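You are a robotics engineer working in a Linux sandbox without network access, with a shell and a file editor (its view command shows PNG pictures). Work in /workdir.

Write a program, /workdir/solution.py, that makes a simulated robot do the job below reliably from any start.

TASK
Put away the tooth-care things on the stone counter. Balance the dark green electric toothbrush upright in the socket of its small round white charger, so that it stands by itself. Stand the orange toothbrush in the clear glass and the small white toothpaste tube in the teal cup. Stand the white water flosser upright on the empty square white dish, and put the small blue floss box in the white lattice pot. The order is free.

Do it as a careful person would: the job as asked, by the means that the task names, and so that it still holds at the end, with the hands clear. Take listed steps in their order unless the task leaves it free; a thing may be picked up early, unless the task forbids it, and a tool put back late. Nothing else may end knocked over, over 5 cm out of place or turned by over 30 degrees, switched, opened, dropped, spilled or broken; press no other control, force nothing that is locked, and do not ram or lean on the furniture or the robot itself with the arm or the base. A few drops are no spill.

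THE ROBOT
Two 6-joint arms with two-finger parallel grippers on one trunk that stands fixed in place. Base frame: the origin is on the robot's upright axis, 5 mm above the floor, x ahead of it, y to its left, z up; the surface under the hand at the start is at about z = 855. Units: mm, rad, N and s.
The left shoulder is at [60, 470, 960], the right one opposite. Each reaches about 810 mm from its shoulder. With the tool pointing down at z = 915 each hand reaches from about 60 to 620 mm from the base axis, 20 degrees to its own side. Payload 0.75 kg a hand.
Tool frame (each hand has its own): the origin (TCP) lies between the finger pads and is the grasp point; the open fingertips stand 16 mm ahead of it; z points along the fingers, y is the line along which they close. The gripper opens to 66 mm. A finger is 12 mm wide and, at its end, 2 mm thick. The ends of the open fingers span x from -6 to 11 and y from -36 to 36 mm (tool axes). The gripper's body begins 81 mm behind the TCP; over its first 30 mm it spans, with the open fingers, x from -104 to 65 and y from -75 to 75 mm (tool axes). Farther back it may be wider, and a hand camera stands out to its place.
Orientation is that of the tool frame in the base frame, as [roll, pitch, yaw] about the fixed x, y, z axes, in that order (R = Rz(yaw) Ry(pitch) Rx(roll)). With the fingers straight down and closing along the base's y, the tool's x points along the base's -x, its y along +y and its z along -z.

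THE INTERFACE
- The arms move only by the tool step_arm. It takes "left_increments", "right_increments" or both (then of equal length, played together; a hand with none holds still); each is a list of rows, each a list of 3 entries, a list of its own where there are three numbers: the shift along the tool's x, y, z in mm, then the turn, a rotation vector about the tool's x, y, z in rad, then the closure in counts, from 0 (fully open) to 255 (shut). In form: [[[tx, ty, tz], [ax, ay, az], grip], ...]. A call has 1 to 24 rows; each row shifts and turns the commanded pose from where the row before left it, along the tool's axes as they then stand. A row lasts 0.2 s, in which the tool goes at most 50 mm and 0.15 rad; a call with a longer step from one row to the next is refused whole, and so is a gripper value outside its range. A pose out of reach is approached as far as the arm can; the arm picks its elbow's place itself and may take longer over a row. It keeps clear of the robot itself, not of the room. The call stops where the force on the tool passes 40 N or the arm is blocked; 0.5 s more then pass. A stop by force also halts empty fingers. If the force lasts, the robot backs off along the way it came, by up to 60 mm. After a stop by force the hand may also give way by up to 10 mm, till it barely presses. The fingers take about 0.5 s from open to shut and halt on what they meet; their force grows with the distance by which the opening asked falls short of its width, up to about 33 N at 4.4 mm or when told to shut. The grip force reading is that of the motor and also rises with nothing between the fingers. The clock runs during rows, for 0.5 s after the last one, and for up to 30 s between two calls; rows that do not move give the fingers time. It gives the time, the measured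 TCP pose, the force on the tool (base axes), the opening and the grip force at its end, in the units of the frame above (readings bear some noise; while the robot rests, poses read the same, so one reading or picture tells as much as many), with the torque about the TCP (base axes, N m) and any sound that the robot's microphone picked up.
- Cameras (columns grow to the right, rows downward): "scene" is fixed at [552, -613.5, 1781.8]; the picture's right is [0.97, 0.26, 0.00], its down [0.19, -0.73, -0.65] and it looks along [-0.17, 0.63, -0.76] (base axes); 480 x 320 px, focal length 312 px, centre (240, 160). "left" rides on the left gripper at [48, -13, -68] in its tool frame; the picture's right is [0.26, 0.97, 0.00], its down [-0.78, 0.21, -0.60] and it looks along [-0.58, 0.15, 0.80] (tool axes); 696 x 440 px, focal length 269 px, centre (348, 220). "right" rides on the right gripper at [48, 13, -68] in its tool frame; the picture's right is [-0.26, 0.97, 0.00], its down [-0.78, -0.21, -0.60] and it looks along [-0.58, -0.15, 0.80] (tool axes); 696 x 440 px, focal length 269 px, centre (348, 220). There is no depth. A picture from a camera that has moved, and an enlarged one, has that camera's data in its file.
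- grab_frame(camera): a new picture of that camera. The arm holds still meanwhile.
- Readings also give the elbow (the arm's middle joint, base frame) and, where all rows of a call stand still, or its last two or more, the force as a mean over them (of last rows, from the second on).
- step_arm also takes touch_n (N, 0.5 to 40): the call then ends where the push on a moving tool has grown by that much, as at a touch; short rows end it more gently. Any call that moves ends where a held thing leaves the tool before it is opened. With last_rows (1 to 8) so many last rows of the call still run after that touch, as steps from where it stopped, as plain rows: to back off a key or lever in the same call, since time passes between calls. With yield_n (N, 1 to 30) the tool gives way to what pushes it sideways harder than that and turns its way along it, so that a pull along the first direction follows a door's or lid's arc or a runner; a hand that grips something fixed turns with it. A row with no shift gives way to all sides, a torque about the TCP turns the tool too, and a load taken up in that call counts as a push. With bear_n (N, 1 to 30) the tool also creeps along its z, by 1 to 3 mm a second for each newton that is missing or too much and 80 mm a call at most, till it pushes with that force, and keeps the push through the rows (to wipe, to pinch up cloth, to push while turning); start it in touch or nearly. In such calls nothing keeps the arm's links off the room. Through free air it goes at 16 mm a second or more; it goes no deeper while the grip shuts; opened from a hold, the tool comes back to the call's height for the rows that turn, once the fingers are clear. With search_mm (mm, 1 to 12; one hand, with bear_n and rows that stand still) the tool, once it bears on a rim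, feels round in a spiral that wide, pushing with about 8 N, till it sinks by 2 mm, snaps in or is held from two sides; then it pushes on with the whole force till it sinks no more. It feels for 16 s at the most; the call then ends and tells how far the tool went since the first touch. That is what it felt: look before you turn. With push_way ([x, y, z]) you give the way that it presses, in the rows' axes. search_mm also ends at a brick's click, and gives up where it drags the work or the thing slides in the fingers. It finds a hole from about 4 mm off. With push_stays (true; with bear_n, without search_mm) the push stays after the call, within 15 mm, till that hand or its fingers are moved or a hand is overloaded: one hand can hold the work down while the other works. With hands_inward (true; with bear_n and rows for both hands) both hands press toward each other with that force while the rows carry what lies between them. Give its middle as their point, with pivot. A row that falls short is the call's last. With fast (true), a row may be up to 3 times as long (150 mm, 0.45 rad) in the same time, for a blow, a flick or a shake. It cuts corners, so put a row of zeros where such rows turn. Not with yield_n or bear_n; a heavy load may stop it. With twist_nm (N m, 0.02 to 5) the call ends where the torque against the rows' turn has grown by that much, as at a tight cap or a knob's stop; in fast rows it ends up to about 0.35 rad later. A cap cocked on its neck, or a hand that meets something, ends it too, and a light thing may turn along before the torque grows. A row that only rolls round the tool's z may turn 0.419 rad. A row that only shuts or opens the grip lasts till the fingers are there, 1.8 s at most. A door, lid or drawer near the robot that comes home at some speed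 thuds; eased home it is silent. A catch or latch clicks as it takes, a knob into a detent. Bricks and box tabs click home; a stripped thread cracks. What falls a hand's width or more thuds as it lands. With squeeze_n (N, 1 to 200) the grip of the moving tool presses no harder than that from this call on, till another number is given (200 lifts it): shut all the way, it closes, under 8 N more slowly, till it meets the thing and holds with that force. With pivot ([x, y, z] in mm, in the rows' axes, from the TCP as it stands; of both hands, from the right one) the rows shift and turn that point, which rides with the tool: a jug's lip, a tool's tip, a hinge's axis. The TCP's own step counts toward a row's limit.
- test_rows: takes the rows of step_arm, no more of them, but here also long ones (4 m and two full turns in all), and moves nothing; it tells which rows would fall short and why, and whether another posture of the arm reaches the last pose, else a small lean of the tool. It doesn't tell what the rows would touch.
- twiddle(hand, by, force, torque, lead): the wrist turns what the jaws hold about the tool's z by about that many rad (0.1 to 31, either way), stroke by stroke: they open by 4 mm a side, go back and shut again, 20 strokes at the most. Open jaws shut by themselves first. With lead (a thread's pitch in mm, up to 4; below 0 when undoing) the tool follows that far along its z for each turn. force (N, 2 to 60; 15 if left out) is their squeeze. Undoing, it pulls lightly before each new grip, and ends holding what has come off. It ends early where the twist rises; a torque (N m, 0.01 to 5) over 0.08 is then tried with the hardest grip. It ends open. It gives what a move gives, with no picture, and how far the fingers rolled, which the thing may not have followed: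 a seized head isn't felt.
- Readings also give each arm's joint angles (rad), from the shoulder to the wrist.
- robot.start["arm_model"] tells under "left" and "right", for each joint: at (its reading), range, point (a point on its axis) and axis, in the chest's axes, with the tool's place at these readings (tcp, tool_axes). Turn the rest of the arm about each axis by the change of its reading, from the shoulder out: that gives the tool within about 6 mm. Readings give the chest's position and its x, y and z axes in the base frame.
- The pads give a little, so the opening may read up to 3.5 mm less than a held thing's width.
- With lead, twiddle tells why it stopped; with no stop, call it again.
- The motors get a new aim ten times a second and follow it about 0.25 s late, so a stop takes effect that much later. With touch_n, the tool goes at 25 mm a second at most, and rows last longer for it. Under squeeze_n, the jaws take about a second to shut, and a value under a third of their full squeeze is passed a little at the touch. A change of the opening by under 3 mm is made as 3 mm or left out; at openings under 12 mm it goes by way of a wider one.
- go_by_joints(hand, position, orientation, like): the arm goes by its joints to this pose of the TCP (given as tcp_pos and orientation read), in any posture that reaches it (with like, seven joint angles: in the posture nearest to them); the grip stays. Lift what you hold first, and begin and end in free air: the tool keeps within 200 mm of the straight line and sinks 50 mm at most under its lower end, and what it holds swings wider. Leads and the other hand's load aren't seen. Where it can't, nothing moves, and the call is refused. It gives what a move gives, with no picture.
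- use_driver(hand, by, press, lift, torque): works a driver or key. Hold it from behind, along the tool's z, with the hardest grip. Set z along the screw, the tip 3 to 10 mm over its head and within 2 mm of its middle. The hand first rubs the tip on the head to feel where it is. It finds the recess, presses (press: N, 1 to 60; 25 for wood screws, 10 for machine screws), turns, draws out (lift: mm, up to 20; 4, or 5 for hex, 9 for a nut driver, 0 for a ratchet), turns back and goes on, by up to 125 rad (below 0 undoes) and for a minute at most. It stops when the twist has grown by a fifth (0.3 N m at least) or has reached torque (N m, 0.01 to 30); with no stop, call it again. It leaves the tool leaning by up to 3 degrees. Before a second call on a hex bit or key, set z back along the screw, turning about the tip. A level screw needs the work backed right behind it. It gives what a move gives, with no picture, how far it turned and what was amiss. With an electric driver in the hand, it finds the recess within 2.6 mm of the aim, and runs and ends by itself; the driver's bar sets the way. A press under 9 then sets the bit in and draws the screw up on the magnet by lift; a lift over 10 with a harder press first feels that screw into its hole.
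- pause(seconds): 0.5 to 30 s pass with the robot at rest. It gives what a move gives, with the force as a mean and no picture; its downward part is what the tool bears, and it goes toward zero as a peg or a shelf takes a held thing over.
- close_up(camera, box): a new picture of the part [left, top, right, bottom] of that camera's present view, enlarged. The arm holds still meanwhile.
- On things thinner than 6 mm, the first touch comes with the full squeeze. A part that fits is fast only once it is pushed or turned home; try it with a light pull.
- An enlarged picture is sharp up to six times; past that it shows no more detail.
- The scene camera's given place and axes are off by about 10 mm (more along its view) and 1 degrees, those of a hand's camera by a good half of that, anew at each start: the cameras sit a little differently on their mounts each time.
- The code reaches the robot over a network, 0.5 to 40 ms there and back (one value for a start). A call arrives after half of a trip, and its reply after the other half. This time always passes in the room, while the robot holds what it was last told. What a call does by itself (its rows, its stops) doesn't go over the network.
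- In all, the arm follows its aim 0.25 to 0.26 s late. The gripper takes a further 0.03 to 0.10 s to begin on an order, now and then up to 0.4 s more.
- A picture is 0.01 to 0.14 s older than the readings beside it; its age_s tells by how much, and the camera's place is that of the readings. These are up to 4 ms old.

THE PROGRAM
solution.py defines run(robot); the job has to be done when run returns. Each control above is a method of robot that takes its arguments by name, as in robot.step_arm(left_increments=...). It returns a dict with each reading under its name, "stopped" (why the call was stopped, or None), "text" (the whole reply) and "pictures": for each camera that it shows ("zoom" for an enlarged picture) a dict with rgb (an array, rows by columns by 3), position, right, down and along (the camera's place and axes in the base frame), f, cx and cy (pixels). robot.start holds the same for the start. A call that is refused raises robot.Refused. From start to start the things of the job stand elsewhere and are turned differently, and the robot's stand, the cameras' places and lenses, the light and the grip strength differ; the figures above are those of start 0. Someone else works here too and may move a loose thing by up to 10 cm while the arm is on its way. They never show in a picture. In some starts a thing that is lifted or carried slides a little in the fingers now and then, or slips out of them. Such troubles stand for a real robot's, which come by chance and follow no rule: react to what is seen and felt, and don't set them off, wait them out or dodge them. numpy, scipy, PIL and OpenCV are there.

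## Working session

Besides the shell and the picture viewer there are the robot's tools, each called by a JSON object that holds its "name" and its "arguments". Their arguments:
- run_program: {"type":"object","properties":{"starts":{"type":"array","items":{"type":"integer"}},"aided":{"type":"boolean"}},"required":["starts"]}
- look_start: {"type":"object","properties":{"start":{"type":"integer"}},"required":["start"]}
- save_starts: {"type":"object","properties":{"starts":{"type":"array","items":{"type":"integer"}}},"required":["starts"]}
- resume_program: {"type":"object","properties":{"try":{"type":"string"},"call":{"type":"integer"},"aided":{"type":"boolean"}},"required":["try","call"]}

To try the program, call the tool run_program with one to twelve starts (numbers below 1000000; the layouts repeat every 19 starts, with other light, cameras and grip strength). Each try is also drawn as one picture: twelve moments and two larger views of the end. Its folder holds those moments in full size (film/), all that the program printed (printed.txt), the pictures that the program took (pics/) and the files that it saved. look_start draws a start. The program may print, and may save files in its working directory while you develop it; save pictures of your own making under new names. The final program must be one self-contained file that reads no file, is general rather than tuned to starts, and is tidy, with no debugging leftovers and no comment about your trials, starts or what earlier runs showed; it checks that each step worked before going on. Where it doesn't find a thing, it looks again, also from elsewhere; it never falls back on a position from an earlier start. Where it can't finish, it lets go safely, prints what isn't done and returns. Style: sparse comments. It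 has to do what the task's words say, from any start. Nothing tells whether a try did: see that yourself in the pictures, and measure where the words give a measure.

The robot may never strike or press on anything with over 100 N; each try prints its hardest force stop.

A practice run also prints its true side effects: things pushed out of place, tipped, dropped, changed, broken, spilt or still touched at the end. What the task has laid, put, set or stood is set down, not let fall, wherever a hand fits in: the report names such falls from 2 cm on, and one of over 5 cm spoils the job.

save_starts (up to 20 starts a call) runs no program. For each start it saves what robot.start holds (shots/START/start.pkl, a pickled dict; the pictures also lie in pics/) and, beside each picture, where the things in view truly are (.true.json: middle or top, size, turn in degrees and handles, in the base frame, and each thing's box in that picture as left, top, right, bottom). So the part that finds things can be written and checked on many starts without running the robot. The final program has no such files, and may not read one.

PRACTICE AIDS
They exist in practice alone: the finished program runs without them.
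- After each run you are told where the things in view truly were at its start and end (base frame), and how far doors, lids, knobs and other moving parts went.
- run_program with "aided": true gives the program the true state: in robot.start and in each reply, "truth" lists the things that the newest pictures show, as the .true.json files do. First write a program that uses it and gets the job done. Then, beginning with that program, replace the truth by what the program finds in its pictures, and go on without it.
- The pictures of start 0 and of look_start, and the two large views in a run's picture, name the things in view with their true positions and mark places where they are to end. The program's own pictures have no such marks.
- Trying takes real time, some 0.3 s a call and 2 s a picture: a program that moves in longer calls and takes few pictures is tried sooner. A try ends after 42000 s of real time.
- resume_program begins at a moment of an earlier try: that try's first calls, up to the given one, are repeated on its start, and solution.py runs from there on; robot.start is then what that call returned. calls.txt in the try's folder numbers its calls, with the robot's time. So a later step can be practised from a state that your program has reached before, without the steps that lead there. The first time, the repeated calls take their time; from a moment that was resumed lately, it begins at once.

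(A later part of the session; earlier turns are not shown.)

```bash
cd /workdir && cat src/f_plan.py src/g_rig.py
```

```text
# ---------------------------------------------------------------- planning

def strewn(points, step):
    """Points about `step` apart on the surface of a convex body."""
    hull = ConvexHull(points)
    weights = np.array([(i, j, 20 - i - j) for i in range(21) for j in range(21 - i)]) / 20
    cloud = np.r_[points[hull.vertices], (weights @ points[hull.simplices]).reshape(-1, 3)]
    return cloud[np.unique((cloud / step).round(), axis=0, return_index=True)[1]]


HAND_POINTS = np.concatenate([strewn(part.points, 17) for part in HAND_PARTS])
FINGER_POINTS = np.r_[strewn(finger(1), 7), combinations((-6, 11), (0, 3), [16]).T]
FOREARM_POINTS = rings(*[(z, 36) for z in range(120, 331, 35)], sides=6)
APPROACH, LIFT, LOW_CLUTTER, HIGH_CLUTTER, DEAD_END = 55., 25., 32., 160., 50.
Plan = collections.namedtuple('Plan', 'cost arm grasp width holder goal')


def finger_points(opening):
    one = FINGER_POINTS + np.multiply.outer(opening, [0, .5, 0])[..., None, :]
    return np.concatenate([one, one * [1, -1, 1]], -2)


def surface_points(thing):
    return np.concatenate([strewn(part.points, 9) for part in thing.parts])


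def wide_open(width):
    return np.minimum(1.3 * width + 16, FULL_OPENING)


def ajar(width):
    return np.minimum(width + 4.5, FULL_OPENING)


def squeezed(gap, least, ample):
    return np.where(gap < least, np.inf, 3 * ((ample - gap).clip(0) / (ample - least)) ** 2)


class Room:
    """What the arms keep clear of. Whatever lies beyond the things of the job is taken to be tall."""

    def __init__(self, z, things, arms, views):
        self.z, self.things, self.arms = z, things, arms
        self.area = area = Area(z, np.array([100, -900]), np.array([960, 900]), 4.)
        votes = np.zeros((*area.shape, 2), np.float32)
        for view in views:
            free = view.unblocked()
            stony = norm(chroma(blur(view.rgb, 1.)) - view.tint, axis=-1) < .13
            layers = blur(cv2.merge([stony * (view.rgb[..., 0] > 45) * free, free]), 1.)
            votes += area.flat(view, layers, 0) * area.sharpness(view)[..., None]
        covered = (votes[..., 0] < .3 * (votes[..., 1] + .02)).astype(np.uint8)
        for thing in self.placed():
            covered[self.inside(apply(thing.pose, thing.points)) > -14] = 0
        covered = cv2.morphologyEx(covered, cv2.MORPH_OPEN, np.ones((3, 3), np.uint8))
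        self.bare = cv2.distanceTransform(1 - covered, cv2.DIST_L2, 5) * area.cell
        self.among = self.inside([thing.place for thing in self.placed()])
        patches = cv2.connectedComponents(covered)[1]
        covered[np.isin(patches, patches[:45])] = 0
        self.from_low = cv2.distanceTransform(1 - covered, cv2.DIST_L2, 5) * area.cell
        places = np.array([thing.place for thing in self.placed()])
        self.from_high = 60 + self.inside(np.r_[places, places * [.6, 0, 1] - [0, 900, 0], places * [.6, 0, 1] + [0, 900, 0]])
        self.wall = max(places[:, 1].max() + 200, 630)

    def inside(self, points):
        return -outside_by(planes_of(swollen(np.multiply(points, [1, 1, 0]), 1) * [1, 1, 1e5]),
                           np.dstack([self.area.cells, np.zeros(self.area.shape)]))

    def placed(self, *but):
        return [thing for thing in self.things if thing.pose is not None and thing not in but]

    def gap(self, points, things, hollow=False):
        """For each set of points, its least distance from the things."""
        low, high = points.min(-2), points.max(-2)
        gap = np.full(points.shape[:-2], 30.)
        for thing in things:
            corners = apply(thing.pose, thing.points)
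            near = ((low < corners.max(0) + 30) & (high > corners.min(0) - 30)).all(-1)
            if near.any():
                gap[near] = np.minimum(gap[near], thing.distance(points[near], hollow).min(-1))
        return gap

    def sunk(self, T, opening):
        """By how much the fingertips come too near the counter."""
        return (self.z + 1 - apply(T, finger_points(opening))[..., 2].min(-1)).clip(0)

    def cells(self, points):
        ij = ((points[..., :2] - self.area.corner) / self.area.cell).astype(int).clip(0, np.subtract(self.area.shape, 1))
        return ij[..., 0], ij[..., 1]

    def clutter_gap(self, points):
        at, height = self.cells(points), points[..., 2] - self.z
        return np.minimum(np.maximum(self.from_low[at], height - LOW_CLUTTER),
                          np.maximum(self.from_high[at], height - HIGH_CLUTTER)).min(-1)

    def frame_gap(self, arm, points):
        """The least distance from the counter, the wall and the arm's own base."""
        base = np.maximum(norm(points[..., :2] - arm.shoulder[:2], axis=-1) - 100, points[..., 2] - arm.shoulder[2] - 90)
        return np.min([points[..., 2] - self.z, self.wall - points[..., 1], base], (0, -1))

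    def arm_gap(self, arm, points):
        other = self.arms[1 - self.arms.index(arm)]
        hand = apply(other.pose, [[0, 0, -80], [0, 0, -HAND]])
        return norm(points[..., ::5, None, :] - hand, axis=-1).min((-2, -1)) - 115

    def crowding(self, arm, ways, opening, close, load=None):
        """The cost of each row of tool poses. The fingers may come very near the thing `close`."""
        hand, fingers = apply(ways, HAND_POINTS), apply(ways, finger_points(opening)[..., None, :, :])
        others = self.placed(close, load)
        close = [close] if close else []
        cost = (squeezed(np.minimum(self.gap(hand, others), self.frame_gap(arm, hand)), 6, 28)
                + squeezed(self.gap(hand, close), 6, 20) + squeezed(self.gap(fingers, others), 3, 20)
                + squeezed(self.gap(fingers, close, hollow=True), 1, 7) + (10 - self.clutter_gap(hand)).clip(0) / 10)
        return cost.max(-1)


def strain(arm, ways):
    """The cost of the postures for each row of tool poses."""
    q, spare = arm.posture(ways)
    swing = np.abs(np.diff(q, axis=-2)).max((-2, -1))
    cost = 12 * (.3 - spare.min(-1)).clip(0) ** 2 + swing ** 2 + .03 * (q[..., 0, 3::2] ** 2).sum(-1)
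    cost += 100 * (STRETCHED - q[..., 2].min(-1)).clip(0) ** 2
    return np.where((spare.min(-1) > 0) & (swing < 1.2), cost, np.inf)


def seated(goal, holder):
    """A goal as a pose in the room; without a holder it is one already."""
    return shifted(goal, holder.pose[:3, 3] + holder.floor * UP) if holder else goal


def toward(arm, poses):
    return unit((arm.shoulder - poses[..., :3, 3]) * [1, 1, 0])


def raised(arm, thing, poses, height):
    height = np.asarray(height)[..., None]
    tilt = turns(np.cross(UP, toward(arm, poses)) * np.interp(height, *thing.entry))
    return frame(tilt @ poses[..., :3, :3], poses[..., :3, 3] + height * UP)


def rise(thing, poses, holder):
    """How far the thing has to be lifted from these poses to be clear of the holder."""
    lowest = apply(poses, thing.points)[..., 2].min(-1)
    return np.maximum(holder.pose[2, 3] + holder.rim * holder.scale + 22 - lowest, LIFT) if holder else LIFT + 0 * lowest


def way_out(T, height):
    """The poses by which the open hand leaves: back along the fingers, but straight up out of a deep holder."""
    out = np.where(np.asarray(height)[..., None] > 0, unit(UP - .5 * T[..., :3, 2]), -T[..., :3, 2])
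    return [shifted(T, out * share * APPROACH) for share in (.25, .5, 1)]


def picks(room, arm, thing):
    grasps, widths, costs = thing.grasps()
    T = thing.pose @ grasps
    sunk = room.sunk(T, wide_open(widths))
    T = shifted(T, sunk[:, None] * UP)
    tips = apply(T, finger_points(widths))[..., 2].reshape(len(T), 2, -1).min(-1).max(-1)
    bite = apply(T, [TIP])[:, 0, 2] - sunk - tips
    ways = np.stack([backed(T, APPROACH), backed(T, APPROACH / 2), T, shifted(T, LIFT * UP)], 1)
    costs = costs + strain(arm, ways) + np.where(sunk > 0, squeezed(bite, .5, 4) / 2, 0)
    if thing.control:
        pads = apply(inv(thing.pose) @ T, finger_points(widths)) / thing.scale
        costs += squeezed(thing.control.distance(pads).min(-1), 1, 5) / 3
    for failed in thing.failed_grasps:
        costs += 2 * np.exp(-2 * ((T[:, :3, :3] - failed[:3, :3]) ** 2).sum((1, 2)))
    ok = np.flatnonzero(np.isfinite(costs))
    costs[ok] += room.crowding(arm, ways[ok, :3], wide_open(widths[ok]), thing)
    return [Plan(costs[k], arm, inv(thing.pose) @ T[k], widths[k], None, None) for k in np.argsort(costs) if costs[k] < np.inf]


def puts(room, thing, plans, holder, goals, costs):
    """Completes the plans by a goal each, the cheapest first."""
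    poses, options, ready = seated(goals, holder), [], []
    descents = {arm: [raised(arm, thing, poses, share * rise(thing, poses, holder)) for share in (1, .6, .3)]
                for arm in room.arms}
    for plan in plans:
        T = poses @ plan.grasp
        ways = np.stack([*descents[plan.arm] @ plan.grasp, T, *way_out(T, depth_in(holder, T))], 1)
        change = plan.arm.posture(ways[:, 0])[0] - plan.arm.posture(thing.pose @ plan.grasp)[0]
        swing = np.maximum(np.abs(change).max(-1), np.abs(change[:, 3] + change[:, 5]) - 1)
        least = plan.cost + costs + strain(plan.arm, ways) + np.where(swing < 3, swing ** 2 / 8, np.inf)
        ok = np.flatnonzero(np.isfinite(least))
        fingers = apply(T[ok], finger_points(ajar(plan.width)))
        tight = squeezed(room.gap(fingers, [holder] if holder else [], hollow=True), 3.5, 7)
        options += [(least[k] + t, plan, goals[k], ways[k]) for k, t in zip(ok, tight) if t < np.inf]
    for count, (cost, plan, goal, way) in enumerate(sorted(options, key=lambda option: option[0])):
        while ready and ready[0].cost <= cost + count / 300:
            yield ready.pop(0)
        cost += room.crowding(plan.arm, way, ajar(plan.width), holder, thing)
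        if cost < np.inf:
            ready = sorted(ready + [plan._replace(cost=cost, holder=holder, goal=goal)], key=lambda p: p.cost)
    yield from ready


def depth_in(holder, T):
    return holder.pose[2, 3] + holder.rim + 10 - T[..., 2, 3] if holder else 0 * T[..., 2, 3]


def free_poses(room, thing, rests):
    """Resting poses on a few roomy spots of the counter, and their costs."""
    space = np.min([room.bare * 2, room.among * 3 + 200, np.full(room.area.shape, 150)]
                   + [norm(room.area.cells - other.place[:2], axis=-1) for other in room.placed(thing)], 0)
    space -= norm(room.area.cells - thing.place[:2], axis=-1) / 12
    poses = []
    for _ in range(4):
        spot = room.area.cells[np.unravel_index(space.argmax(), space.shape)]
        space[norm(room.area.cells - spot, axis=-1) < 70] = -np.inf
        poses += [thing.resting(rot_z(rad(yaw)) @ rest, *spot, room.z) for rest in rests for yaw in ALL_ROUND[::2]]
    poses = np.array(poses)
    points = apply(poses, surface_points(thing))
    gap = np.minimum(room.gap(points, room.placed(thing)), room.bare[room.cells(points)].min(1))
    return poses, squeezed(gap, 12, 30) + norm(apply(poses, [thing.middle])[:, 0] - thing.place, axis=1) / 300


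def cheapest(plans):
    return min(filter(None, plans), key=lambda plan: plan.cost, default=None)


def direct_plan(room, thing, holder):
    return next(puts(room, thing, [p for arm in room.arms for p in picks(room, arm, thing)], holder, *thing.goals()), None)


def detour(room, thing, holder):
    """A move to a free spot from where the thing can be taken better; its cost includes the rest of the way."""
    start, options = thing.pose, []
    grips = [p for arm in room.arms for p in picks(room, arm, thing)]
    for rest in thing.rests:
        firsts = itertools.islice(puts(room, thing, grips, None, *free_poses(room, thing, [rest])), 400)
        distinct = {plan.goal.tobytes(): plan for plan in reversed(list(firsts))}
        for first in sorted(distinct.values(), key=lambda plan: plan.cost)[:14]:
            thing.pose = first.goal
            second = direct_plan(room, thing, holder)
            thing.pose = start
            options.append(first._replace(cost=first.cost + 4 + (second.cost if second else DEAD_END)))
    return cheapest(options)


def joint_line(arm, a, b, level=None):
    """Postures from a to b, or None; `level` is a direction in the tool frame that keeps pointing up."""
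    Q = np.linspace(a, b, int(np.abs((b - a) * [1, 1, .8, .4, .4, .3]).max() / .025) + 2)
    if level is None:
        return Q
    T = arm.tool(Q)
    tilt = np.cross(T[:, :3, :3] @ level, UP)
    T[:, :3, :3] = turns(tilt - np.linspace(tilt[0], tilt[-1], len(T))) @ T[:, :3, :3]
    Q, spare = arm.posture(T)
    return Q if spare.min() > -.03 and np.abs(np.diff(Q, axis=0)).max() < .25 and norm(tilt, axis=1).max() < .7 else None


def route(room, arm, goal, opening, load=None, grasp=None):
    """A clear way to the posture `goal`, found among a few dozen postures on the way, or None."""
    start, rng = arm.q, np.random.default_rng(0)
    ends = arm.tool(np.array([start, goal]))
    own = np.r_[HAND_POINTS, finger_points(opening)]
    level = None
    if load:
        own = np.r_[own, apply(inv(grasp), surface_points(load))]
        level = grasp[2, :3] if lean(ends @ inv(grasp)).max() < .4 else None

    def gaps(Q):
        _, fore, T = arm.links(Q, arm.base())
        points = np.concatenate([apply(T, own), apply(fore, FOREARM_POINTS)], 1)
        return (np.c_[room.gap(points, room.placed(load)), room.frame_gap(arm, points) + 5, room.clutter_gap(points) + 10,
                      room.arm_gap(arm, points)],
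                norm(T[:, None, :3, 3] - ends[:, :3, 3], axis=-1))

    at_ends = gaps(np.array([start, goal]))[0]

    def clear(Q, margin):
        gap, distances = gaps(Q)
        return (gap > np.minimum((at_ends - 2 + margin / 150 * distances[..., None]).min(1), margin)).all(1)

    share = rng.uniform(-.3, 1.3, (600, 1)).clip(0, 1)
    T = arm.tool(start + share * (goal - start))
    if level is not None:
        T = frame(turns(np.cross(T[:, :3, :3] @ level, UP)) @ T[:, :3, :3], np.c_[1 - share, share] @ ends[:, :3, 3])
    offsets = rng.uniform([-200, -140, 0], [80, 140, 260], (600, 3)) * rng.uniform(.3, 1, (600, 1)) ** 2
    offsets[::3, :2] = offsets[::3, 2:] * rng.uniform(0, .7, (200, 1)) * toward(arm, T[::3])[:, :2]
    Q, spare = arm.posture(shifted(T, offsets))
    Q = Q[(spare > 0) & (Q[:, 2] > min(STRETCHED, start[2], goal[2]) - .05)]
    for margin, count in (24, 90), (14, 150), (7, 250):
        nodes = np.r_[[start, goal], Q[:count][clear(Q[:count], margin)]]
        places = arm.tool(nodes)[:, :3, 3]
        lengths = norm(places[:, None] - places, axis=-1) + 60 * norm(nodes[:, None] - nodes, axis=-1) + 40
        lines = {}
        while len(lines) < 3 * count:
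            before = dijkstra(lengths, indices=1, return_predecessors=True)[1]
            if before[0] < 0:
                break
            i, way = 0, []
            while i != 1:
                j = before[i]
                if (i, j) not in lines:
                    line = joint_line(arm, nodes[i], nodes[j], level)
                    lines[i, j] = line if line is not None and clear(line, margin).all() else None
                if lines[i, j] is None:
                    lengths[i, j] = lengths[j, i] = np.inf
                    lengths[max(i, j)] += 10
                    break
                way.append(lines[i, j])
                i = j
            else:
                return np.concatenate(way)
    return None


# ---------------------------------------------------------------- moving and looking

SWEEP = np.array([[.99, -.35, 1.67, -.12, 1.26, .21], [.65, -.1, 1.41, -.08, 1.32, -1.17], [-.16, .42, .91, 1., 1.65, -2.7],
                  [-.33, .23, 1.08, .78, 1.81, -2.2], [-.3, -.52, 1.72, .38, 1.66, -.7], [-.14, -.6, 1.83, .38, 1.53, .81],
                  [-.09, -.5, 1.81, .99, 1.42, 1.49], [1.31, -.36, 1.63, -.5, 1.49, 2.38]])
HOME = np.array([0, -.4, 1.6, 0, 1.6, 0])


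class Setback(Exception):
    """A step did not work out."""


def closure(opening):
    return int(round(255 * (1 - opening / FULL_OPENING)))


def paced(arm, Q, speed):
    """One posture for each row along the path Q, easing in and out; `speed` is in mm a row."""
    places = arm.tool(Q)[:, :3, 3]
    steps = np.maximum(norm(np.diff(places, axis=0), axis=1), 220 * norm(np.diff(Q, axis=0), axis=1)) / speed
    way = np.r_[0, np.cumsum(steps + 1e-9)]
    count = int(way[-1] + min(way[-1], 2)) + 1
    rate = np.minimum(np.minimum(np.arange(count), np.arange(count)[::-1]) + .7, 2.5)
    return np.stack([np.interp(np.cumsum(rate) / rate.sum() * way[-1], way, q) for q in Q.T], 1)


class Rig:
    def __init__(self, robot):
        self.robot = robot
        self.arms = [Arm(name, robot.start) for name in ('left', 'right')]
        self.scene = View(robot.start['pictures']['scene'], self.arms)
        self.stone, self.tints, self.calibration = None, {}, {}

    def other(self, arm):
        return self.arms[1 - self.arms.index(arm)]

    def play(self, postures, **options):
        """Sends rows of motor angles, for one arm or both."""
        rows = {arm: [row for target in targets for row in arm.rows_to(target)] for arm, targets in postures.items()}
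        count = max(map(len, rows.values()))
        for arm, own in rows.items():
            own += [[[0, 0, 0], [0, 0, 0], arm.closure]] * (count - len(own))
        for first in range(0, count, 24):
            batch = {arm.name + '_increments': own[first:first + 24] for arm, own in rows.items()}
            try:
                reply = self.robot.step_arm(**batch, **options)
                self.read(reply)
            except self.robot.Refused as refusal:
                reply = {'stopped': f'the move was refused: {refusal}'}
            if reply['stopped']:
                for arm in self.arms:
                    arm.assume_at_rest()
                raise Setback(reply['stopped'])

    def read(self, reply):
        for arm in self.arms:
            arm.update(reply)

    def follow(self, paths, speed=32., **options):
        self.play({arm: paced(arm, np.r_[[arm.target + arm.offset], Q[1:]], speed) - arm.offset
                   for arm, Q in paths.items()}, **options)

    def swing(self, goals):
        self.follow({arm: joint_line(arm, arm.q, q) for arm, q in goals.items()})
        for arm in goals:
            if not arm.aligned:
                self.realign(arm)

    def slide(self, arm, *poses, speed=9., **options):
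        way = [arm.tool(arm.target + arm.offset)]
        for T in poses:
            way += between(way[-1], T, 3, .02)
        Q, spare = arm.posture(np.array(way))
        if spare.min() < -.1 or np.abs(np.diff(Q, axis=0)).max() > .3:
            raise Setback('out of reach')
        self.follow({arm: Q}, speed, **options)

    def settle(self, arm, within=1.5, point=(0, 0, 0), rounds=4):
        """Makes up for what the joints fall short by, for a point of the tool frame, but not against an obstacle."""
        for _ in range(rounds):
            miss = arm.shortfall(point)
            if norm(miss) < within or (norm(miss) > 8 and miss[2] < 4):
                break
            J = (apply(arm.tool(arm.q + 1e-4 * np.eye(6)[:3]), [point])[:, 0] - apply(arm.pose, point)).T / 1e-4
            steps = np.linalg.solve(J.T @ J + 3000 * np.eye(3), J.T @ miss)
            for j in np.flatnonzero(np.abs(steps) * norm(J, axis=0) > .35 * norm(miss)):
                arm.trim[int(arm.drag[j] > 0), j] += np.clip(.8 * steps[j], -.012, .012)
                arm.drag[j] = np.sign(steps[j])
            self.play({arm: [arm.target]})

    def grip(self, arm, opening, squeeze=200.):
        arm.closure = closure(opening)
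        self.play({arm: [arm.target] * 2}, squeeze_n=squeeze)

    def realign(self, arm):
        """Makes the commanded pose a known one, as is needed at the start and after a stop."""
        T = arm.reading(arm.aim)
        with contextlib.suppress(self.robot.Refused):
            self.read(self.robot.go_by_joints(
                hand=arm.name, position=T[:3, 3].tolist(), like=np.insert(arm.aim, 2, 0).tolist(),
                orientation=Rotation.from_matrix(T[:3, :3]).as_euler('xyz').tolist()))
            arm.command, arm.aligned = T, True

    def enlarged(self, view, low, high):
        picture = self.robot.close_up(camera=view.arm.name if view.arm else 'scene',
                                      box=np.r_[low, high].astype(float).tolist())['pictures']['zoom']
        part = View(picture, self.arms, view.arm)
        part.T, part.tint = view.T, view.tint
        return part

    def close_up(self, view, points, margin=30.):
        u = view.project(points) + .5
        needed = np.ptp(u, axis=0) + 2 * margin * view.f / view.depth(points).mean()
        half = view.size / 2 * np.clip((needed / view.size).max(), 1 / 6, 1)
        middle = np.clip((u.min(0) + u.max(0)) / 2, half, view.size - half)
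        return self.enlarged(view, middle - half, middle + half)

    def overview(self):
        """The scene camera's view of the counter, four times enlarged."""
        whole = View(self.robot.start['pictures']['scene'], self.arms)
        (w, h), counter = whole.size, grid(range(260, 960, 20), range(-900, 900, 20), (855, 1100)).reshape(-1, 3)
        whole.rgb = np.zeros((4 * h, 4 * w, 3), np.uint8)
        whole.f, whole.centre, whole.T, whole.tint = 4 * whole.f, 4 * whole.centre + 1.5, self.scene.T, self.scene.tint
        for i, j in np.unique(self.scene.project(counter[self.scene.shows(counter)]) * 4 // (w, h), axis=0).astype(int):
            corner = np.array([i * w, j * h]) / 4
            whole.rgb[j * h:(j + 1) * h, i * w:(i + 1) * w] = self.enlarged(self.scene, corner, corner + (w / 4, h / 4)).rgb
        return whole

    def hand_view(self, arm):
        """A new picture; the stone in it also corrects the arm's joint offsets."""
        view = View(self.robot.grab_frame(camera=arm.name)['pictures'][arm.name], self.arms, arm)
        if self.stone:
            view.tint = self.tints[arm]
            found = self.stone.locate(view) or self.stone.locate(view, (True, False), 8., .03)
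            if found:
                def errors(x):
                    return self.calibration[arm] + np.r_[x * rad([.1, .15, .15, .3, .3, .3]), np.zeros(12)]
                pixels, points = found
                weight = min(1., np.sqrt(40 / len(points)))
                arm.errors = errors(least_squares(
                    lambda x: np.r_[weight * (view.project(points, arm.camera(view.motors, errors(x))) - pixels).ravel(), x],
                    np.zeros(6), loss='soft_l1').x)
                view.T = arm.camera(view.motors, arm.errors)
            view.found = found
        return view

    def look(self, *spots):
        """Both hands' views, and close-ups of each set of points from all cameras."""
        wide = [self.hand_view(arm) for arm in self.arms]
        groups = []
        for points in spots:
            groups.append([])
            for view in wide + [self.scene]:
                if view.shows(points).any():
                    far = view.depth(points).min() > .5 * view.f
                    groups[-1].append(self.close_up(view, points) if far else view)
        return wide, groups

    def survey(self, x=320., z=1200., spots=(450, 270, 90)):
        views = []
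        for left, right in zip(spots, spots[::-1]):
            self.swing({arm: arm.posture(frame(pointing(0, rad(62)), [x, y, z]))[0]
                        for arm, y in zip(self.arms, (left, -right))})
            views += map(self.hand_view, self.arms)
        self.swing({arm: HOME for arm in self.arms})
        return views

    def calibrate(self):
        overview, views = self.overview(), []
        for arm in self.arms:
            arm.closure = 245
        for motors in SWEEP:
            self.swing({arm: motors for arm in self.arms})
            views += map(self.hand_view, self.arms)
        self.swing({arm: HOME for arm in self.arms})
        views += self.survey()
        self.stone, placed = calibrate(overview, self.scene.T, 855., self.arms, views)
        spots = grid(range(430, 600, 12), range(-500, 500, 12), [self.stone.z]).reshape(-1, 3)
        seen = collections.defaultdict(list)
        for view in [overview] + views:
            u, v = view.project(spots[view.shows(spots)]).astype(int).T
            seen[view.arm].append(chroma(view.rgb[v, u][view.smooth_stone()[v, u] > 0]))
        self.tints = {camera: np.median(np.concatenate(tints), 0) for camera, tints in seen.items()}
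        for view in [overview, self.scene] + views:
            view.tint = self.tints[view.arm]
        self.scene.T = overview.T
        self.calibration = {arm: arm.errors for arm in self.arms}
        return [overview] + placed
```

```bash
cd /workdir && sed -n 1,300p src/h_job.py
```

```text
# ---------------------------------------------------------------- keeping track of the things

COUNTER = np.array([280, -700]), np.array([780, 720])
VANTAGES = [(320, 1200, (450, 270, 90)), (400, 1230, (490, 320, 150)), (280, 1170, (400, 220, 40))]
LOOSE = np.array([.15, .15, .15, 5, 5, 3, 1e-6])
IN_HAND = np.array([.06, .12, .06, 3, 1, 3, 1e-6])
PINCH = combinations((0, 4, 8), [0], range(-20, 16, 5)).T
FAIR_FIT = .55


def outline(thing):
    return apply(thing.pose, thing.points)


def best(scored):
    return max(scored, key=lambda pair: pair[0])


class Tracker:
    def __init__(self, rig, things, views):
        self.rig, self.things, self.z = rig, things, rig.stone.z
        self.match = {}  # how well each thing's shape matched when it was first found
        self.stowed = set()
        for vantage in VANTAGES[1:] + [None]:
            for thing in things:
                if thing.pose is None:
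                    self.discover(thing, views)
            if vantage and len(self.match) < len(things):
                views = views + rig.survey(*vantage)
        self.first_views, self.first_poses = views, {thing: thing.pose for thing in self.match}

    def discover(self, thing, views):
        for rests in [thing.rests] if thing.rests is ON_SIDE else [thing.rests[:1], thing.rests]:
            likeness, pose, form, scale = search(thing, rests, views, self.things, self.z, *COUNTER, measure=True)
            note('discover', thing.name, likeness, form, scale)
            if likeness > thing.least_likeness:
                self.match[thing], thing.pose = likeness, pose
                return thing.shape_as(form, 1 + 2 * thing.size_spread * np.tanh((scale - 1) / thing.size_spread / 2))

    def mistaken(self, thing, pose, likeness):
        """Whether what looks like the thing was there already while the thing stood elsewhere."""
        if norm(apply(pose - self.first_poses[thing], thing.middle)) < thing.radius:
            return False
        sighting = Sighting(thing, pose, self.first_views, [], 1.5, 45.)
        return sighting.likeness(sighting.best_shift(pose, level_shifts(3, 1))[1]) > .7 * likeness

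    def find(self, thing, views, near=None, least=FAIR_FIT):
        """Seeks a thing that has been moved; the first of the views is an overview."""
        now, then = views[0], self.first_views[0]
        same = norm(chroma(blur(now.rgb, 2.)) - chroma(blur(then.rgb, 2.)), axis=-1) < .06
        now.unchanged = cv2.erode(same * then.unblocked((part, self.first_poses[thing]) for part in thing.parts),
                                  np.ones((7, 7)))
        box = COUNTER if near is None else (near[:2] - 125, near[:2] + 125)
        likeness, pose, *_ = search(thing, thing.rests, views, self.things, self.z, *box, mistaken=self.mistaken)
        pose is not None and note('find', thing, pose, views, likeness, self.match[thing])
        if likeness < least * self.match[thing]:
            return False
        thing.pose = pose
        return True

    def refit(self, thing, views):
        """Corrects a resting thing's pose. Returns how well it fits (about 1 at best), or None if it is out of sight."""
        sighting, found = Sighting(thing, thing.pose, views, self.things, .6), []
        for pose in [thing.settled(thing.pose, self.z)] + [thing.pose] * int(lean(thing.pose) > .1):
            _, pose = sighting.best_shift(pose, level_shifts(8, 1), .004)
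            pose, _ = sighting.fit(pose, freedom(thing, pose), (2.5, 1.5))
            support, sight = sighting.support(pose)
            found.append((support - .04 * len(found), sight, pose))
        support, sight, pose = best(found)
        fit = support / self.match[thing] if sight > .35 else None
        (len(views) < 4 and views[0].arm and not hasattr(thing, 'rim') or support < .7 * self.match[thing]) and note('refit', thing, pose, views, support, sight)
        if fit and fit > FAIR_FIT:
            thing.pose = pose
        return fit

    def refit_held(self, arm, thing, views):
        """Follows a thing that may have turned, slid or swung between the pads."""
        coarse, fine = (Sighting(thing, thing.pose, views, self.things, cell, 60.) for cell in (1.4, .6))
        pinch = apply(arm.pose, PINCH)
        pads = frame(arm.pose[:3, :3], pinch[thing.distance(pinch).argmin()])

        def turned():
            moves = frame(turns(rad(level_shifts(7, 1)) @ thing.pose[:3, :3].T @ pads[:3, :3]))
            return coarse.best_move(thing.pose, pads @ moves @ inv(pads), .004)

        def slid(swing):
            swung = pads @ frame(rot_y(rad(swing))) @ inv(pads)
            more, x, z = combinations(range(-10, 11, 2), *[np.arange(-25, 26, 2.5)] * 2)
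            moves = pads @ frame(rot_y(rad(more)), np.c_[x, 0 * x, z]) @ inv(pads)
            gaps = thing.distance(apply(inv(moves @ swung), pinch)).min(1)
            score, pose = coarse.best_move(swung @ thing.pose, moves[gaps < max(gaps.min(), 0) + 2], .002)
            return score - abs(swing) / 400, pose

        found = []
        for swings in (), (0,), (-66, -44, -22, 22, 44, 66):
            _, pose = best(map(slid, swings)) if swings else turned()
            pose, _ = fine.fit(pose, IN_HAND, (4., 2.5), pads)
            _, pose = fine.best_shift(pose, np.outer(range(-20, 21), pose[:3, 2]), .002)
            pose, _ = fine.fit(pose, IN_HAND, (2., 1.5), pads)
            support, sight = fine.support(pose)
            found.append((support - .03 * len(found), sight, pose))
            if support > .92 * self.match[thing]:
                break
        support, sight, pose = best(found)
        note('held', thing, pose, views, support, sight)
        if sight > .45:
            if support < .35 * self.match[thing]:
                raise Setback('it is not seen in the fingers')
            thing.pose = pose

    def shows_through_mouth(self, thing, holder, views):
        disc = level_shifts(40, 2)
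        points = apply(holder.pose, disc[norm(disc, axis=1) < holder.mouth - 6] + thing.shows_at * UP)
        shares = []
        for view in views:
            seen = in_sight(points, view, solids_of(other for other in self.things if other is not thing))
            if seen.mean() > .6 and unit(view.T[:3, 3] - points[0])[2] > .5:
                shares.append(thing.covers(view.cut(points, 5, .7), points[seen]).mean())
        note('mouth', thing.name, *shares)
        return bool(max(shares) > .035) if shares else None

    def in_holder(self, thing, holder, views):
        """Whether the thing is seen on the holder's floor; None if no camera sees into it."""
        if thing.shows_at:
            return self.shows_through_mouth(thing, holder, views)
        floor = seated(np.eye(4), holder)
        sighting = Sighting(thing, floor, views, self.things, .8, 70., 5)

        def guesses():
            if thing.pose is not None:
                yield thing.pose
            for tilt in thing.leans:
                yaws = ALL_ROUND[::6] if tilt and thing.symmetry else [0]
                poses = [thing.resting(rot_z(rad(toward)) @ rot_y(tilt) @ rot_z(rad(yaw)), *floor[:3, 3])
                         for toward in (ALL_ROUND if thing.symmetry else [0]) for yaw in yaws]
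                yield best(sighting.best_shift(pose, level_shifts(27, 3)) for pose in poses)[1]

        for pose in guesses():
            pose, _ = sighting.fit(pose, LOOSE, (7., 4., 2.5, 1.5))
            support, sight = sighting.support(pose)
            points = apply(inv(floor) @ pose, thing.points)
            foot = points[points[:, 2] < points[:, 2].min() + 4].mean(0)
            note('in', thing, pose, views, support, sight, foot)
            if (support > .6 * self.match[thing] and sight > .25 and norm(foot[:2]) < holder.mouth
                    and points[:, 2].min() < holder.rim / 5 + 2 and lean(pose) < max(thing.leans) + .15):
                thing.pose = pose
                return True
        return False

    def stow(self, thing):
        self.stowed.add(thing)
        if thing.shows_at:
            thing.pose = None

    def review(self, *but):
        """Looks whether all that stands on the counter is still in its place; returns the things that are not."""
        views, moved = [self.rig.overview()] + self.rig.look()[0], []
        for thing in self.things:
            if thing.pose is not None and thing not in but and thing not in self.stowed:
                before = thing.place
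                fit = self.refit(thing, views)
                if fit is not None and fit < .85:
                    self.find(thing, views, before, max(fit + .05, FAIR_FIT))
                if norm(thing.place - before) > 5:
                    moved.append(thing)
        note('review', [t.name for t in moved])
        return moved

    def recount(self, holders):
        """Looks over the whole counter from above, and from elsewhere while anything is missing."""
        views, missing = [self.rig.overview()], sorted(self.match, key=lambda thing: thing in holders)
        for vantage in VANTAGES:
            views += self.rig.survey(*vantage)
            missing = [thing for thing in missing if not self.place_of(thing, holders.get(thing), views)]
            if not missing:
                break
        for thing in missing:
            thing.pose = None
        note('recount', [t.name for t in missing])

    def place_of(self, thing, holder, views):
        fit = 0.
        if thing.pose is not None and thing not in self.stowed and outline(thing)[:, 2].min() < self.z + 3:
            fit = self.refit(thing, views) or 0.
        if fit > .85:
            return True
        if holder and holder.pose is not None:
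            inside = self.in_holder(thing, holder, views)
            if inside or (inside is None and thing in self.stowed):
                self.stow(thing)
                return True
        self.stowed.discard(thing)
        return self.find(thing, views, least=max(fit + .05, FAIR_FIT)) or fit > FAIR_FIT


# ---------------------------------------------------------------- one thing's way

class Transfer:
    def __init__(self, rig, tracker, room, thing, plan):
        self.rig, self.tracker, self.room, self.thing, self.plan = rig, tracker, room, thing, plan
        self.arm, self.grasp, self.taken_at = plan.arm, None, None

    def way(self, arm, T, opening):
        load = self.thing if self.grasp is not None and arm is self.arm else None
        way = route(self.room, arm, arm.posture(T)[0], opening, load, self.grasp)
        if way is None:
            raise Setback('there is no clear way')
        return way

    def go(self, arm, T, opening):
        self.rig.follow({arm: self.way(arm, T, opening)})

    def post_watcher(self):
        """Brings the idle hand to where its camera sees both ends of the way."""
        arm, watcher, room = self.arm, self.rig.other(self.arm), self.room
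        ends = np.array([self.thing.pose, seated(self.plan.goal, self.plan.holder)])
        spots = ends[:, :3, 3] + 20 * UP
        places = combinations((250, 330, 410), watcher.side * np.arange(40, 520, 60), room.z + np.array([200, 330])).T
        T = np.array([watcher.looking(place, spots.mean(0) + 60 * UP) for place in places])
        busy = arm.posture(ends @ self.plan.grasp)[0]
        _, fore, hand = arm.links(np.r_[busy, [arm.q]], arm.base())
        innermost = (watcher.side * np.concatenate([apply(hand, HAND_POINTS), apply(fore, FOREARM_POINTS)], 1)[..., 1]).max()
        cost = strain(watcher, np.stack([T, T], 1)) + room.crowding(watcher, T[:, None], 0., None)
        cost += squeezed((watcher.side * apply(T, np.r_[HAND_POINTS, finger_points(0.)])[..., 1]).min(1) - innermost, 70, 160)
        eyes = (T @ watcher.mount)[:, :3, 3]
        standing = [(part, thing.pose) for thing in room.placed(self.thing, self.plan.holder) for part in thing.parts]
        for spot, q, weight in zip(spots, busy, (1, 2)):
            hidden = np.any([np.less(*stretch_inside(part.planes - [0, 0, 0, 15], apply(inv(S), eyes), apply(inv(S), spot)))
                             for part, S in arm.solids(q) + standing if part.distance(apply(inv(S), spot)) > 16], 0)
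            cost += weight * (2 * hidden + norm(eyes - spot, axis=1) / 400
                              + (unit(eyes - spot) @ unit(self.rig.scene.T[:3, 3] - spot)) ** 4)
        watcher.closure = closure(3)
        self.go(watcher, T[cost.argmin()] if cost.min() < np.inf else watcher.tool(HOME), 3.)

    def reach(self):
        """Brings the open fingers around the thing. False if something has been moved meanwhile."""
        rig, arm, thing, plan = self.rig, self.arm, self.thing, self.plan
        arm.closure = closure(wide_open(plan.width))
        self.go(arm, backed(thing.pose @ plan.grasp, APPROACH), wide_open(plan.width))
        if self.tracker.review():
            return False
        for distance in 22, 0:
            before = thing.place
            _, (views,) = rig.look(outline(thing))
            if (self.tracker.refit(thing, views) or 0) < FAIR_FIT:
                raise Setback('it is not where it was')
            if norm(thing.place - before) > 5:
                return False
            T = thing.pose @ plan.grasp
            T = shifted(T, self.room.sunk(T, wide_open(plan.width)) * UP)
            rig.slide(arm, backed(T, distance), speed=5 + distance / 5)
            rig.settle(arm)
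            if norm(arm.shortfall()) > 6:
                raise Setback('the hand is held up on its way')
        return True

    def grab(self):
        rig, arm, thing = self.rig, self.arm, self.thing
        rig.grip(arm, 0, thing.squeeze)
        note('gripped', arm.opening, self.plan.width)
        if abs(arm.opening - self.plan.width) > 5 or arm.opening < SHUT:
            rig.grip(arm, wide_open(self.plan.width))
            raise Setback('the fingers missed it')
        self.plan = self.plan._replace(width=arm.opening)
        self.grasp, self.taken_at, arm.load = inv(thing.pose) @ arm.pose, arm.pose, thing.load
        self.lift()

    def lift(self, height=LIFT):
        self.rig.slide(self.arm, shifted(self.arm.pose, height * UP))

    def holding(self):
        if self.grasp is not None and SHUT < self.arm.opening < self.plan.width - 3:
            self.rig.grip(self.arm, 0, self.thing.squeeze)
            self.plan = self.plan._replace(width=self.arm.opening)
        return self.grasp is not None and self.arm.opening > SHUT

    def watch(self):
        """Looks at the thing in the hand and at its holder; returns how far its foot is from the goal."""
        thing, holder = self.thing, self.plan.holder
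        if not self.holding():
            raise Setback('it slipped out')
        thing.pose = self.arm.pose @ inv(self.grasp)
        _, (views, *more) = self.rig.look(*[outline(t) for t in (thing, holder) if t])
        self.tracker.refit_held(self.arm, thing, views)
        self.grasp = inv(thing.pose) @ self.arm.pose
        fit = self.tracker.refit(holder, more[0]) if holder else None
        if fit is not None and fit < .7 and holder not in self.tracker.review(thing) and fit < .4:
            raise Setback(f'the {holder.name} is not where it was')
        note('miss', (thing.pose - self.goal())[:3, 3])
        return (thing.pose - self.goal())[:3, 3]

    def goal(self, height=0.):
        return raised(self.arm, self.thing, seated(self.plan.goal, self.plan.holder), height)

    def aim_for(self, holder):
        """Chooses the goal anew for the grasp as it now is; without a holder, on the counter."""
        if holder:
            goals, costs = self.thing.goals()
        else:
            goals, costs = free_poses(self.room, self.thing, self.thing.rests)
```

```bash
cd /workdir && sed -n 301,520p src/h_job.py; cat dev/spy.py; cat lg.sh
```

```text
            if not self.plan.holder:
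                goals, costs = np.r_[goals, [self.plan.goal]], np.r_[costs, 0]
            costs += 3 * ((goals - self.plan.goal)[:, :3, :3] ** 2).sum((1, 2))
        plan = next(puts(self.room, self.thing, [self.plan._replace(cost=0, grasp=self.grasp)], holder, goals, costs), None)
        if plan is None:
            raise Setback('it cannot be set down as it is held')
        self.plan = plan

    def bring(self, pose, speed=9., within=1.5):
        self.rig.slide(self.arm, pose @ self.grasp, speed=speed)
        self.rig.settle(self.arm, within, inv(self.grasp)[:3, 3])

    def carry(self, pose):
        """Goes in legs, short ones near the counter, and stops where the thing has shifted in the fingers."""
        if outline(self.thing)[:, 2].min() < self.room.z + 10:
            self.lift()
        way, grasp = self.way(self.arm, pose @ self.grasp, self.plan.width), self.grasp
        points = apply(self.arm.tool(way) @ inv(grasp), self.thing.points)
        legs = np.cumsum(norm(np.diff(points.mean(1), axis=0), axis=1)
                         / np.where(points[1:, :, 2].min(1) < self.room.z + 45, 45, 150))
        ends = np.searchsorted(legs, np.linspace(0, legs[-1], int(legs[-1]) + 2)[1:]) + 1
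        for first, last in zip([0, *ends], ends):
            if first:
                self.watch()
            if differ(grasp, self.grasp, 6, .12):
                break
            self.rig.follow({self.arm: way[first:last + 1]}, 20.)

    def hover(self):
        """Carries the thing to above its goal."""
        place = self.goal()
        for tolerance in np.linspace(2, 5, 10):
            self.watch()
            if differ(self.grasp, self.plan.grasp, 4, .08) or differ(place, self.goal(), 5, .08):
                self.aim_for(self.plan.holder)
                place = self.goal()
            above = self.goal(rise(self.thing, self.goal(), self.plan.holder))
            distance, angle = apart(above, self.thing.pose)
            if norm((self.thing.pose - above)[:2, 3]) < tolerance and distance < 12 and angle < .03 * tolerance:
                return
            if distance > 16 or angle > .12:
                self.carry(above)
            else:
                self.bring(above)
        raise Setback('it does not come to rest above its goal')

    def enter_socket(self):
        """Dips the lower edge of the tilted foot into the socket and draws it against the wall."""
        rim = self.plan.holder.rim - self.plan.holder.floor
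        back = toward(self.arm, self.thing.pose)
        start, *way = [shifted(self.goal(height), shift * back)
                       for height, shift in [(rim + 9, -3), (rim - 2, -3), (rim - 4, 2.5), (rim - 9, 1), (3, 0)]]
        for _ in range(4):
            self.bring(start, 6., 1.2)
            self.watch()
            if norm((self.thing.pose - start)[:2, 3]) < 1.5:
                break
        self.rig.slide(self.arm, *[T @ self.grasp for T in way], speed=2.5)

    def lower(self):
        """True once the thing has come down to its goal."""
        holder = self.plan.holder
        if isinstance(holder, Charger):
            self.enter_socket()
        else:
            height = max(rise(self.thing, self.goal(), holder) - 70, 12)
            self.bring(self.goal(height), 7., 2.)
            if norm(self.watch() - height * UP) > 9:
                return False
        if holder and self.thing.shows_at:
            self.bring(self.goal(1), 5., 2.)
            return apart(self.arm.pose, self.goal() @ self.grasp)[0] < 7
        self.rig.slide(self.arm, self.goal(-2) @ self.grasp, speed=3.)
        for _ in range(3):
            self.rig.settle(self.arm, 3.5, inv(self.grasp)[:3, 3], rounds=1)
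            short = self.watch()[2]
            if not 2.5 < short < 9:
                break
        return short < (9 if holder and holder.rim > 20 else 4)

    def let_go(self):
        rig, arm, room = self.rig, self.arm, self.room
        openings = np.linspace(wide_open(self.plan.width), ajar(self.plan.width), 5)
        gaps = room.gap(apply(arm.pose, finger_points(openings)), room.placed(self.thing), hollow=True)
        arm.drag, arm.trim, arm.target = 0 * arm.drag, 0 * arm.trim, arm.motors
        arm.load = 0
        rig.play({arm: [arm.target]})
        self.grasp = None
        rig.grip(arm, openings[np.argmax(gaps.clip(max=5))])
        rig.slide(arm, *way_out(arm.pose, depth_in(self.plan.holder, arm.pose)), speed=6.)

    def set_down(self):
        for _ in range(5):
            self.hover()
            if self.lower():
                return self.let_go()
            self.rig.slide(self.arm, self.goal(rise(self.thing, self.goal(), self.plan.holder)) @ self.grasp)
        raise Setback('it does not go down to its goal')

    def carry_out(self):
        tracker, thing = self.tracker, self.thing
        self.post_watcher()
        if self.reach():
            self.grab()
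            self.set_down()
            holder = self.plan.holder
            _, (views,) = self.rig.look(np.r_[outline(thing), outline(holder or thing)])
            if holder and tracker.in_holder(thing, holder, views):
                tracker.stow(thing)
            elif holder or (tracker.refit(thing, views) or 0) < FAIR_FIT:
                raise Setback('it is not seen where it was set down')
        retire(self.rig, self.room, self.arm)

    def set_aside(self):
        self.watch()
        self.aim_for(None)
        self.set_down()

    def put_back(self):
        lowest = apply(self.taken_at @ inv(self.grasp), self.thing.points)[:, 2].min()
        T = shifted(self.taken_at, np.clip(self.room.z - lowest, 0, 15) * UP)
        self.go(self.arm, shifted(T, LIFT * UP), self.plan.width)
        self.rig.slide(self.arm, T, speed=3.)
        self.let_go()

    def abandon(self):
        """Sets down what is still held: on a free spot, or else where it was taken."""
        for resort in [self.set_aside] * 2 + [self.put_back] * 4 + [self.let_go]:
            if not self.arm.aligned:
                with contextlib.suppress(Setback):
                    self.lift()
                self.rig.realign(self.arm)
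            if not self.holding():
                break
            with contextlib.suppress(Setback):
                resort()
        self.arm.load = 0


def retire(rig, room, arm):
    """Takes a hand out of the way."""
    for _ in range(3):
        with contextlib.suppress(Setback):
            way = route(room, arm, HOME, arm.opening)
            if way is not None:
                return rig.follow({arm: way})
            rig.slide(arm, shifted(arm.pose, 50 * unit(UP - .5 * arm.pose[:3, 2])))
    rig.swing({arm: HOME})


# ---------------------------------------------------------------- the job

def next_step(room, tasks):
    """The first thing that is not hindered by those still to be put away, else the easiest, with its plan."""
    options = []
    for thing, holder in tasks:
        plan = direct_plan(room, thing, holder)
        if plan and plan.cost < 3:
            return thing, plan
        cleared = copy.copy(room)
        cleared.things = room.placed(*[other for other, _ in tasks if other is not thing])
        later = direct_plan(cleared, thing, holder)
        note('plan', thing.name, plan and plan.cost, later and later.cost)
        hindered = later and (plan is None or later.cost < plan.cost - 2)
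        if not hindered and (plan is None or plan.cost > 7):
            plan = cheapest([plan, detour(room, thing, holder)])
        if plan and plan.cost < DEAD_END and not hindered:
            return thing, plan
        options.append((thing, holder, plan))
    plans = {thing: plan or detour(room, thing, holder) for thing, holder, plan in options}
    plan = cheapest(plans.values())
    return next(((thing, plan) for thing in plans if plans[thing] is plan), None) if plan else None


def put_away(rig, tracker, room, holders):
    attempts, counted = collections.Counter(), False
    for _ in range(60):
        step = next_step(room, [(thing, holder) for thing, holder in holders.items()
                                if thing not in tracker.stowed and attempts[thing] < 10
                                and thing.pose is not None and holder.pose is not None])
        if step is None and counted:
            return
        counted = False
        if step:
            thing, plan = step
            attempts[thing] += 1
            transfer, approach = Transfer(rig, tracker, room, thing, plan), thing.pose @ plan.grasp
            try:
                transfer.carry_out()
                continue
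            except Setback as setback:
                print(f'{thing.name}: {setback}')
                note('SETBACK', thing.name, setback)
                thing.failed_grasps.append(approach)
                transfer.abandon()
        for _ in range(3):
            with contextlib.suppress(Setback):
                for arm in sorted(rig.arms, key=lambda arm: arm.pose[2, 3]):
                    retire(rig, room, arm)
                tracker.recount(holders)
                counted = True
                break


def run(robot):
    things = cup, electric, orange, box, flosser, pot, dish, tube, charger, glass = [
        kind() for kind in (Cup, ElectricBrush, OrangeBrush, FlossBox, Flosser, Pot, Dish, Tube, Charger, Glass)]
    holders = {electric: charger, tube: cup, box: pot, orange: glass, flosser: dish}
    rig, tracker = Rig(robot), None
    try:
        views = rig.calibrate()
        tracker = Tracker(rig, things, views)
        put_away(rig, tracker, Room(rig.stone.z, things, rig.arms, views), holders)
    except Setback as setback:
        print(f'Stopped: {setback}')
    for thing, holder in holders.items():
        if not tracker or thing not in tracker.stowed:
            print(f'Not done: the {thing.name} is not seen in the {holder.name}.')


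import time, pickle, traceback, os
np.set_printoptions(linewidth=200,suppress=True,precision=1)
TNAMES={Cup:'rinsing cup',ElectricBrush:'electric toothbrush',OrangeBrush:'toothbrush',FlossBox:'dental floss box',Flosser:'water flosser',Pot:'lattice pot',Dish:'tablet dish',Tube:'toothpaste tube',Charger:'toothbrush charger',Glass:'tooth glass'}
class Spy:
    def __init__(s,robot):
        s.r=robot; s.start=robot.start; s.Refused=robot.Refused; s.n=0; s.t=0; s.truth={}; s.f=open('log.txt','w'); s.t0=time.time(); s.k=0; s.rep=open('replies.pkl','wb'); pickle.dump(robot.start,s.rep); os.makedirs('fits',exist_ok=True)
    def __getattr__(s,name):
        def call(**kw):
            try: r=getattr(s.r,name)(**kw)
            except s.Refused as e:
                pickle.dump((name,str(e)),s.rep); note('REFUSED',name,str(e)[:200]); raise
            s.n+=1; s.t=r.get('time',s.t)
            s.truth.update({t['name']:t for t in r.get('truth',[])})
            pickle.dump((name,{**r,'truth':None,'pictures':{c:{**p,'rgb':None} for c,p in r.get('pictures',{}).items()}}),s.rep); s.rep.flush()
            if r.get('stopped') or 'sound' in r.get('text','') or 'heard' in r.get('text',''): note('TEXT',r.get('stopped'),[l for l in r['text'].split('\n') if not l.startswith(('left_','right_','chest','time'))])
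            return r
        return call
def note(tag,*a):
    s=SPY; txt=a
    if a and isinstance(a[0],Thing) and len(a)>2 and isinstance(a[2],list):
        t,pose,views=a[:3]; T=s.truth.get(TNAMES[type(t)]); s.k+=1
        old=t.pose if t.pose is not None else pose
        txt=['#%d'%s.k,t.name,apply(pose,t.middle),'moved',apply(pose,t.middle)-apply(old,t.middle),'%.1f°'%np.degrees(apart(pose,old)[1]),'lean %.1f'%np.degrees(lean(pose)),'foot %.1f'%(apply(pose,t.points)[:,2].min()-JOB.rig.stone.z),*a[3:]]
        if T: txt+=['| true',apply(pose,t.middle)-T.get('centre',T.get('top')),T.get('tilt'),T.get('foot_top_z',[0])[0]]
        ims=[]
        for v,P,N,_ in Sighting(t,pose,views,JOB.things,.3,20,3).contours(pose,2.):
            k=260/v.size.max(); im=cv2.resize(v.rgb,None,fx=k,fy=k,interpolation=cv2.INTER_AREA).clip(0,255).astype(np.uint8)[:260,:260]
            for u in (v.project(apply(pose,P))+.5)*k: im[min(int(u[1]),im.shape[0]-1),min(int(u[0]),im.shape[1]-1)]=(255,0,0)
            ims.append(np.pad(im,((0,260-im.shape[0]),(0,2),(0,0))))
        if ims: cv2.imwrite('fits/%03d_%s.png'%(s.k,tag),np.hstack(ims)[...,::-1])
    print('%d %.0fs r%.0f'%(s.n,s.t,time.time()-s.t0),tag,*['%.2f'%x if isinstance(x,(float,np.floating)) else x for x in txt],file=s.f,flush=True)
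def wrap(cls,name,after):
    f=getattr(cls,name)
    def g(self,*a,**k):
        n=SPY.n; r=f(self,*a,**k); after(self,r,SPY.n-n,*a,**k); return r
    setattr(cls,name,g)
def _err(a): return (a.pose-a.tool(a.target+a.offset))[:3,3]
wrap(Rig,'play',lambda s,r,n,p,**k: s.stone and [note('   play',a.name[0],len(p[a]),a.pose[:3,3].round(),'err',_err(a),'jerr',1e3*(a.motors-a.target),'lead',1e3*(a.aim-a.motors)[:3],'drag',a.drag[:3],'q',np.round(a.motors*100).astype(int),'w',a.opening) for a in p])
wrap(Rig,'hand_view',lambda s,v,n,a: s.stone and note('   view',a.name[0],len(v.found[0]) if getattr(v,'found',0) else 0,(a.pose-a.links(a.motors+s.calibration[a][:6],a.base())[2])[:3,3]))
HELD={}
def _ff(s,r,n,p,**k):
    with open('ff.txt','a') as f:
        for a in p:
            t=HELD.get(a); load=type(t.thing).__name__ if t and t.holding() else '-'
            low=apply(a.pose@inv(t.grasp),t.thing.points)[:,2].min()-s.stone.z if load!='-' else 999
            if a.aligned: print(SPY.n,a.name,load,'%.0f'%low,len(p[a]),*['%.5f'%x for x in np.r_[a.target,a.aim,a.motors,a.drag]],file=f)
wrap(Rig,'play',_ff)
wrap(Transfer,'__init__',lambda s,*a: HELD.update({s.arm:s}))
_init=Tracker.__init__
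def _i(self,*a):
    global JOB; JOB=self; _init(self,*a)
Tracker.__init__=_i
_run=run
def run(robot):
    global SPY; SPY=Spy(robot)
    try: _run(SPY)
    except Exception: note('EXC',traceback.format_exc()); raise
    finally: note('end',__import__('resource').getrusage(0).ru_maxrss//1024,'MB cpu',time.process_time())
SOLIDS=[LINK_PART,*HAND_PARTS,*FINGER_PARTS.values()]
def dump(tag,tracker,thing,views,**more):
    os.makedirs('dumps',exist_ok=True)
    V=[dict(png=cv2.imencode('.png',v.rgb,[cv2.IMWRITE_PNG_COMPRESSION,1])[1],f=v.f,centre=v.centre,T=v.T,tint=v.tint,arm=v.arm and v.arm.name,robot=[(SOLIDS.index(p),T) for p,T in v.robot]) for v in views]
    TH=[(type(t).__name__,t.form,t.scale,t.pose,tracker.match.get(t),t in tracker.stowed) for t in tracker.things]
    pickle.dump(dict(views=V,things=TH,thing=type(thing).__name__,z=tracker.z,truth=dict(SPY.truth),arms=[(a.errors,a.motors,a.opening) for a in tracker.rig.arms],**more),open('dumps/%04d_%s_%s.pkl'%(SPY.n,tag,type(thing).__name__),'wb'))
def before(cls,name,f):
    g=getattr(cls,name)
    def h(self,*a,**k): f(self,*a,**k); return g(self,*a,**k)
    setattr(cls,name,h)
before(Tracker,'refit_held',lambda s,arm,t,views,*a: dump('held',s,t,views))
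before(Tracker,'find',lambda s,t,views,near=None,*a,**k: near is None and len(views)<8 and dump('find',s,t,views))
wrap(Tracker,'__init__',lambda s,*a: dump('first',s,None,s.first_views))
#!/bin/bash
# lg.sh run start [from-pattern] [n]
grep -v "   play\|   view\|discover" /workdir/runs/$1_start$2/log.txt | awk -v p="${3:-.}" '$0~p{f=1} f' | cut -d' ' -f1,4- | tr -s ' ' | sed 's/electric toothbrush/EL/;s/orange toothbrush/OR/;s/toothpaste tube/TU/;s/water flosser/FL/;s/floss box/BOX/;s/\[ /[/g;s/np.float64//g' | cut -c1-${W:-170} | head -${4:-60}
```

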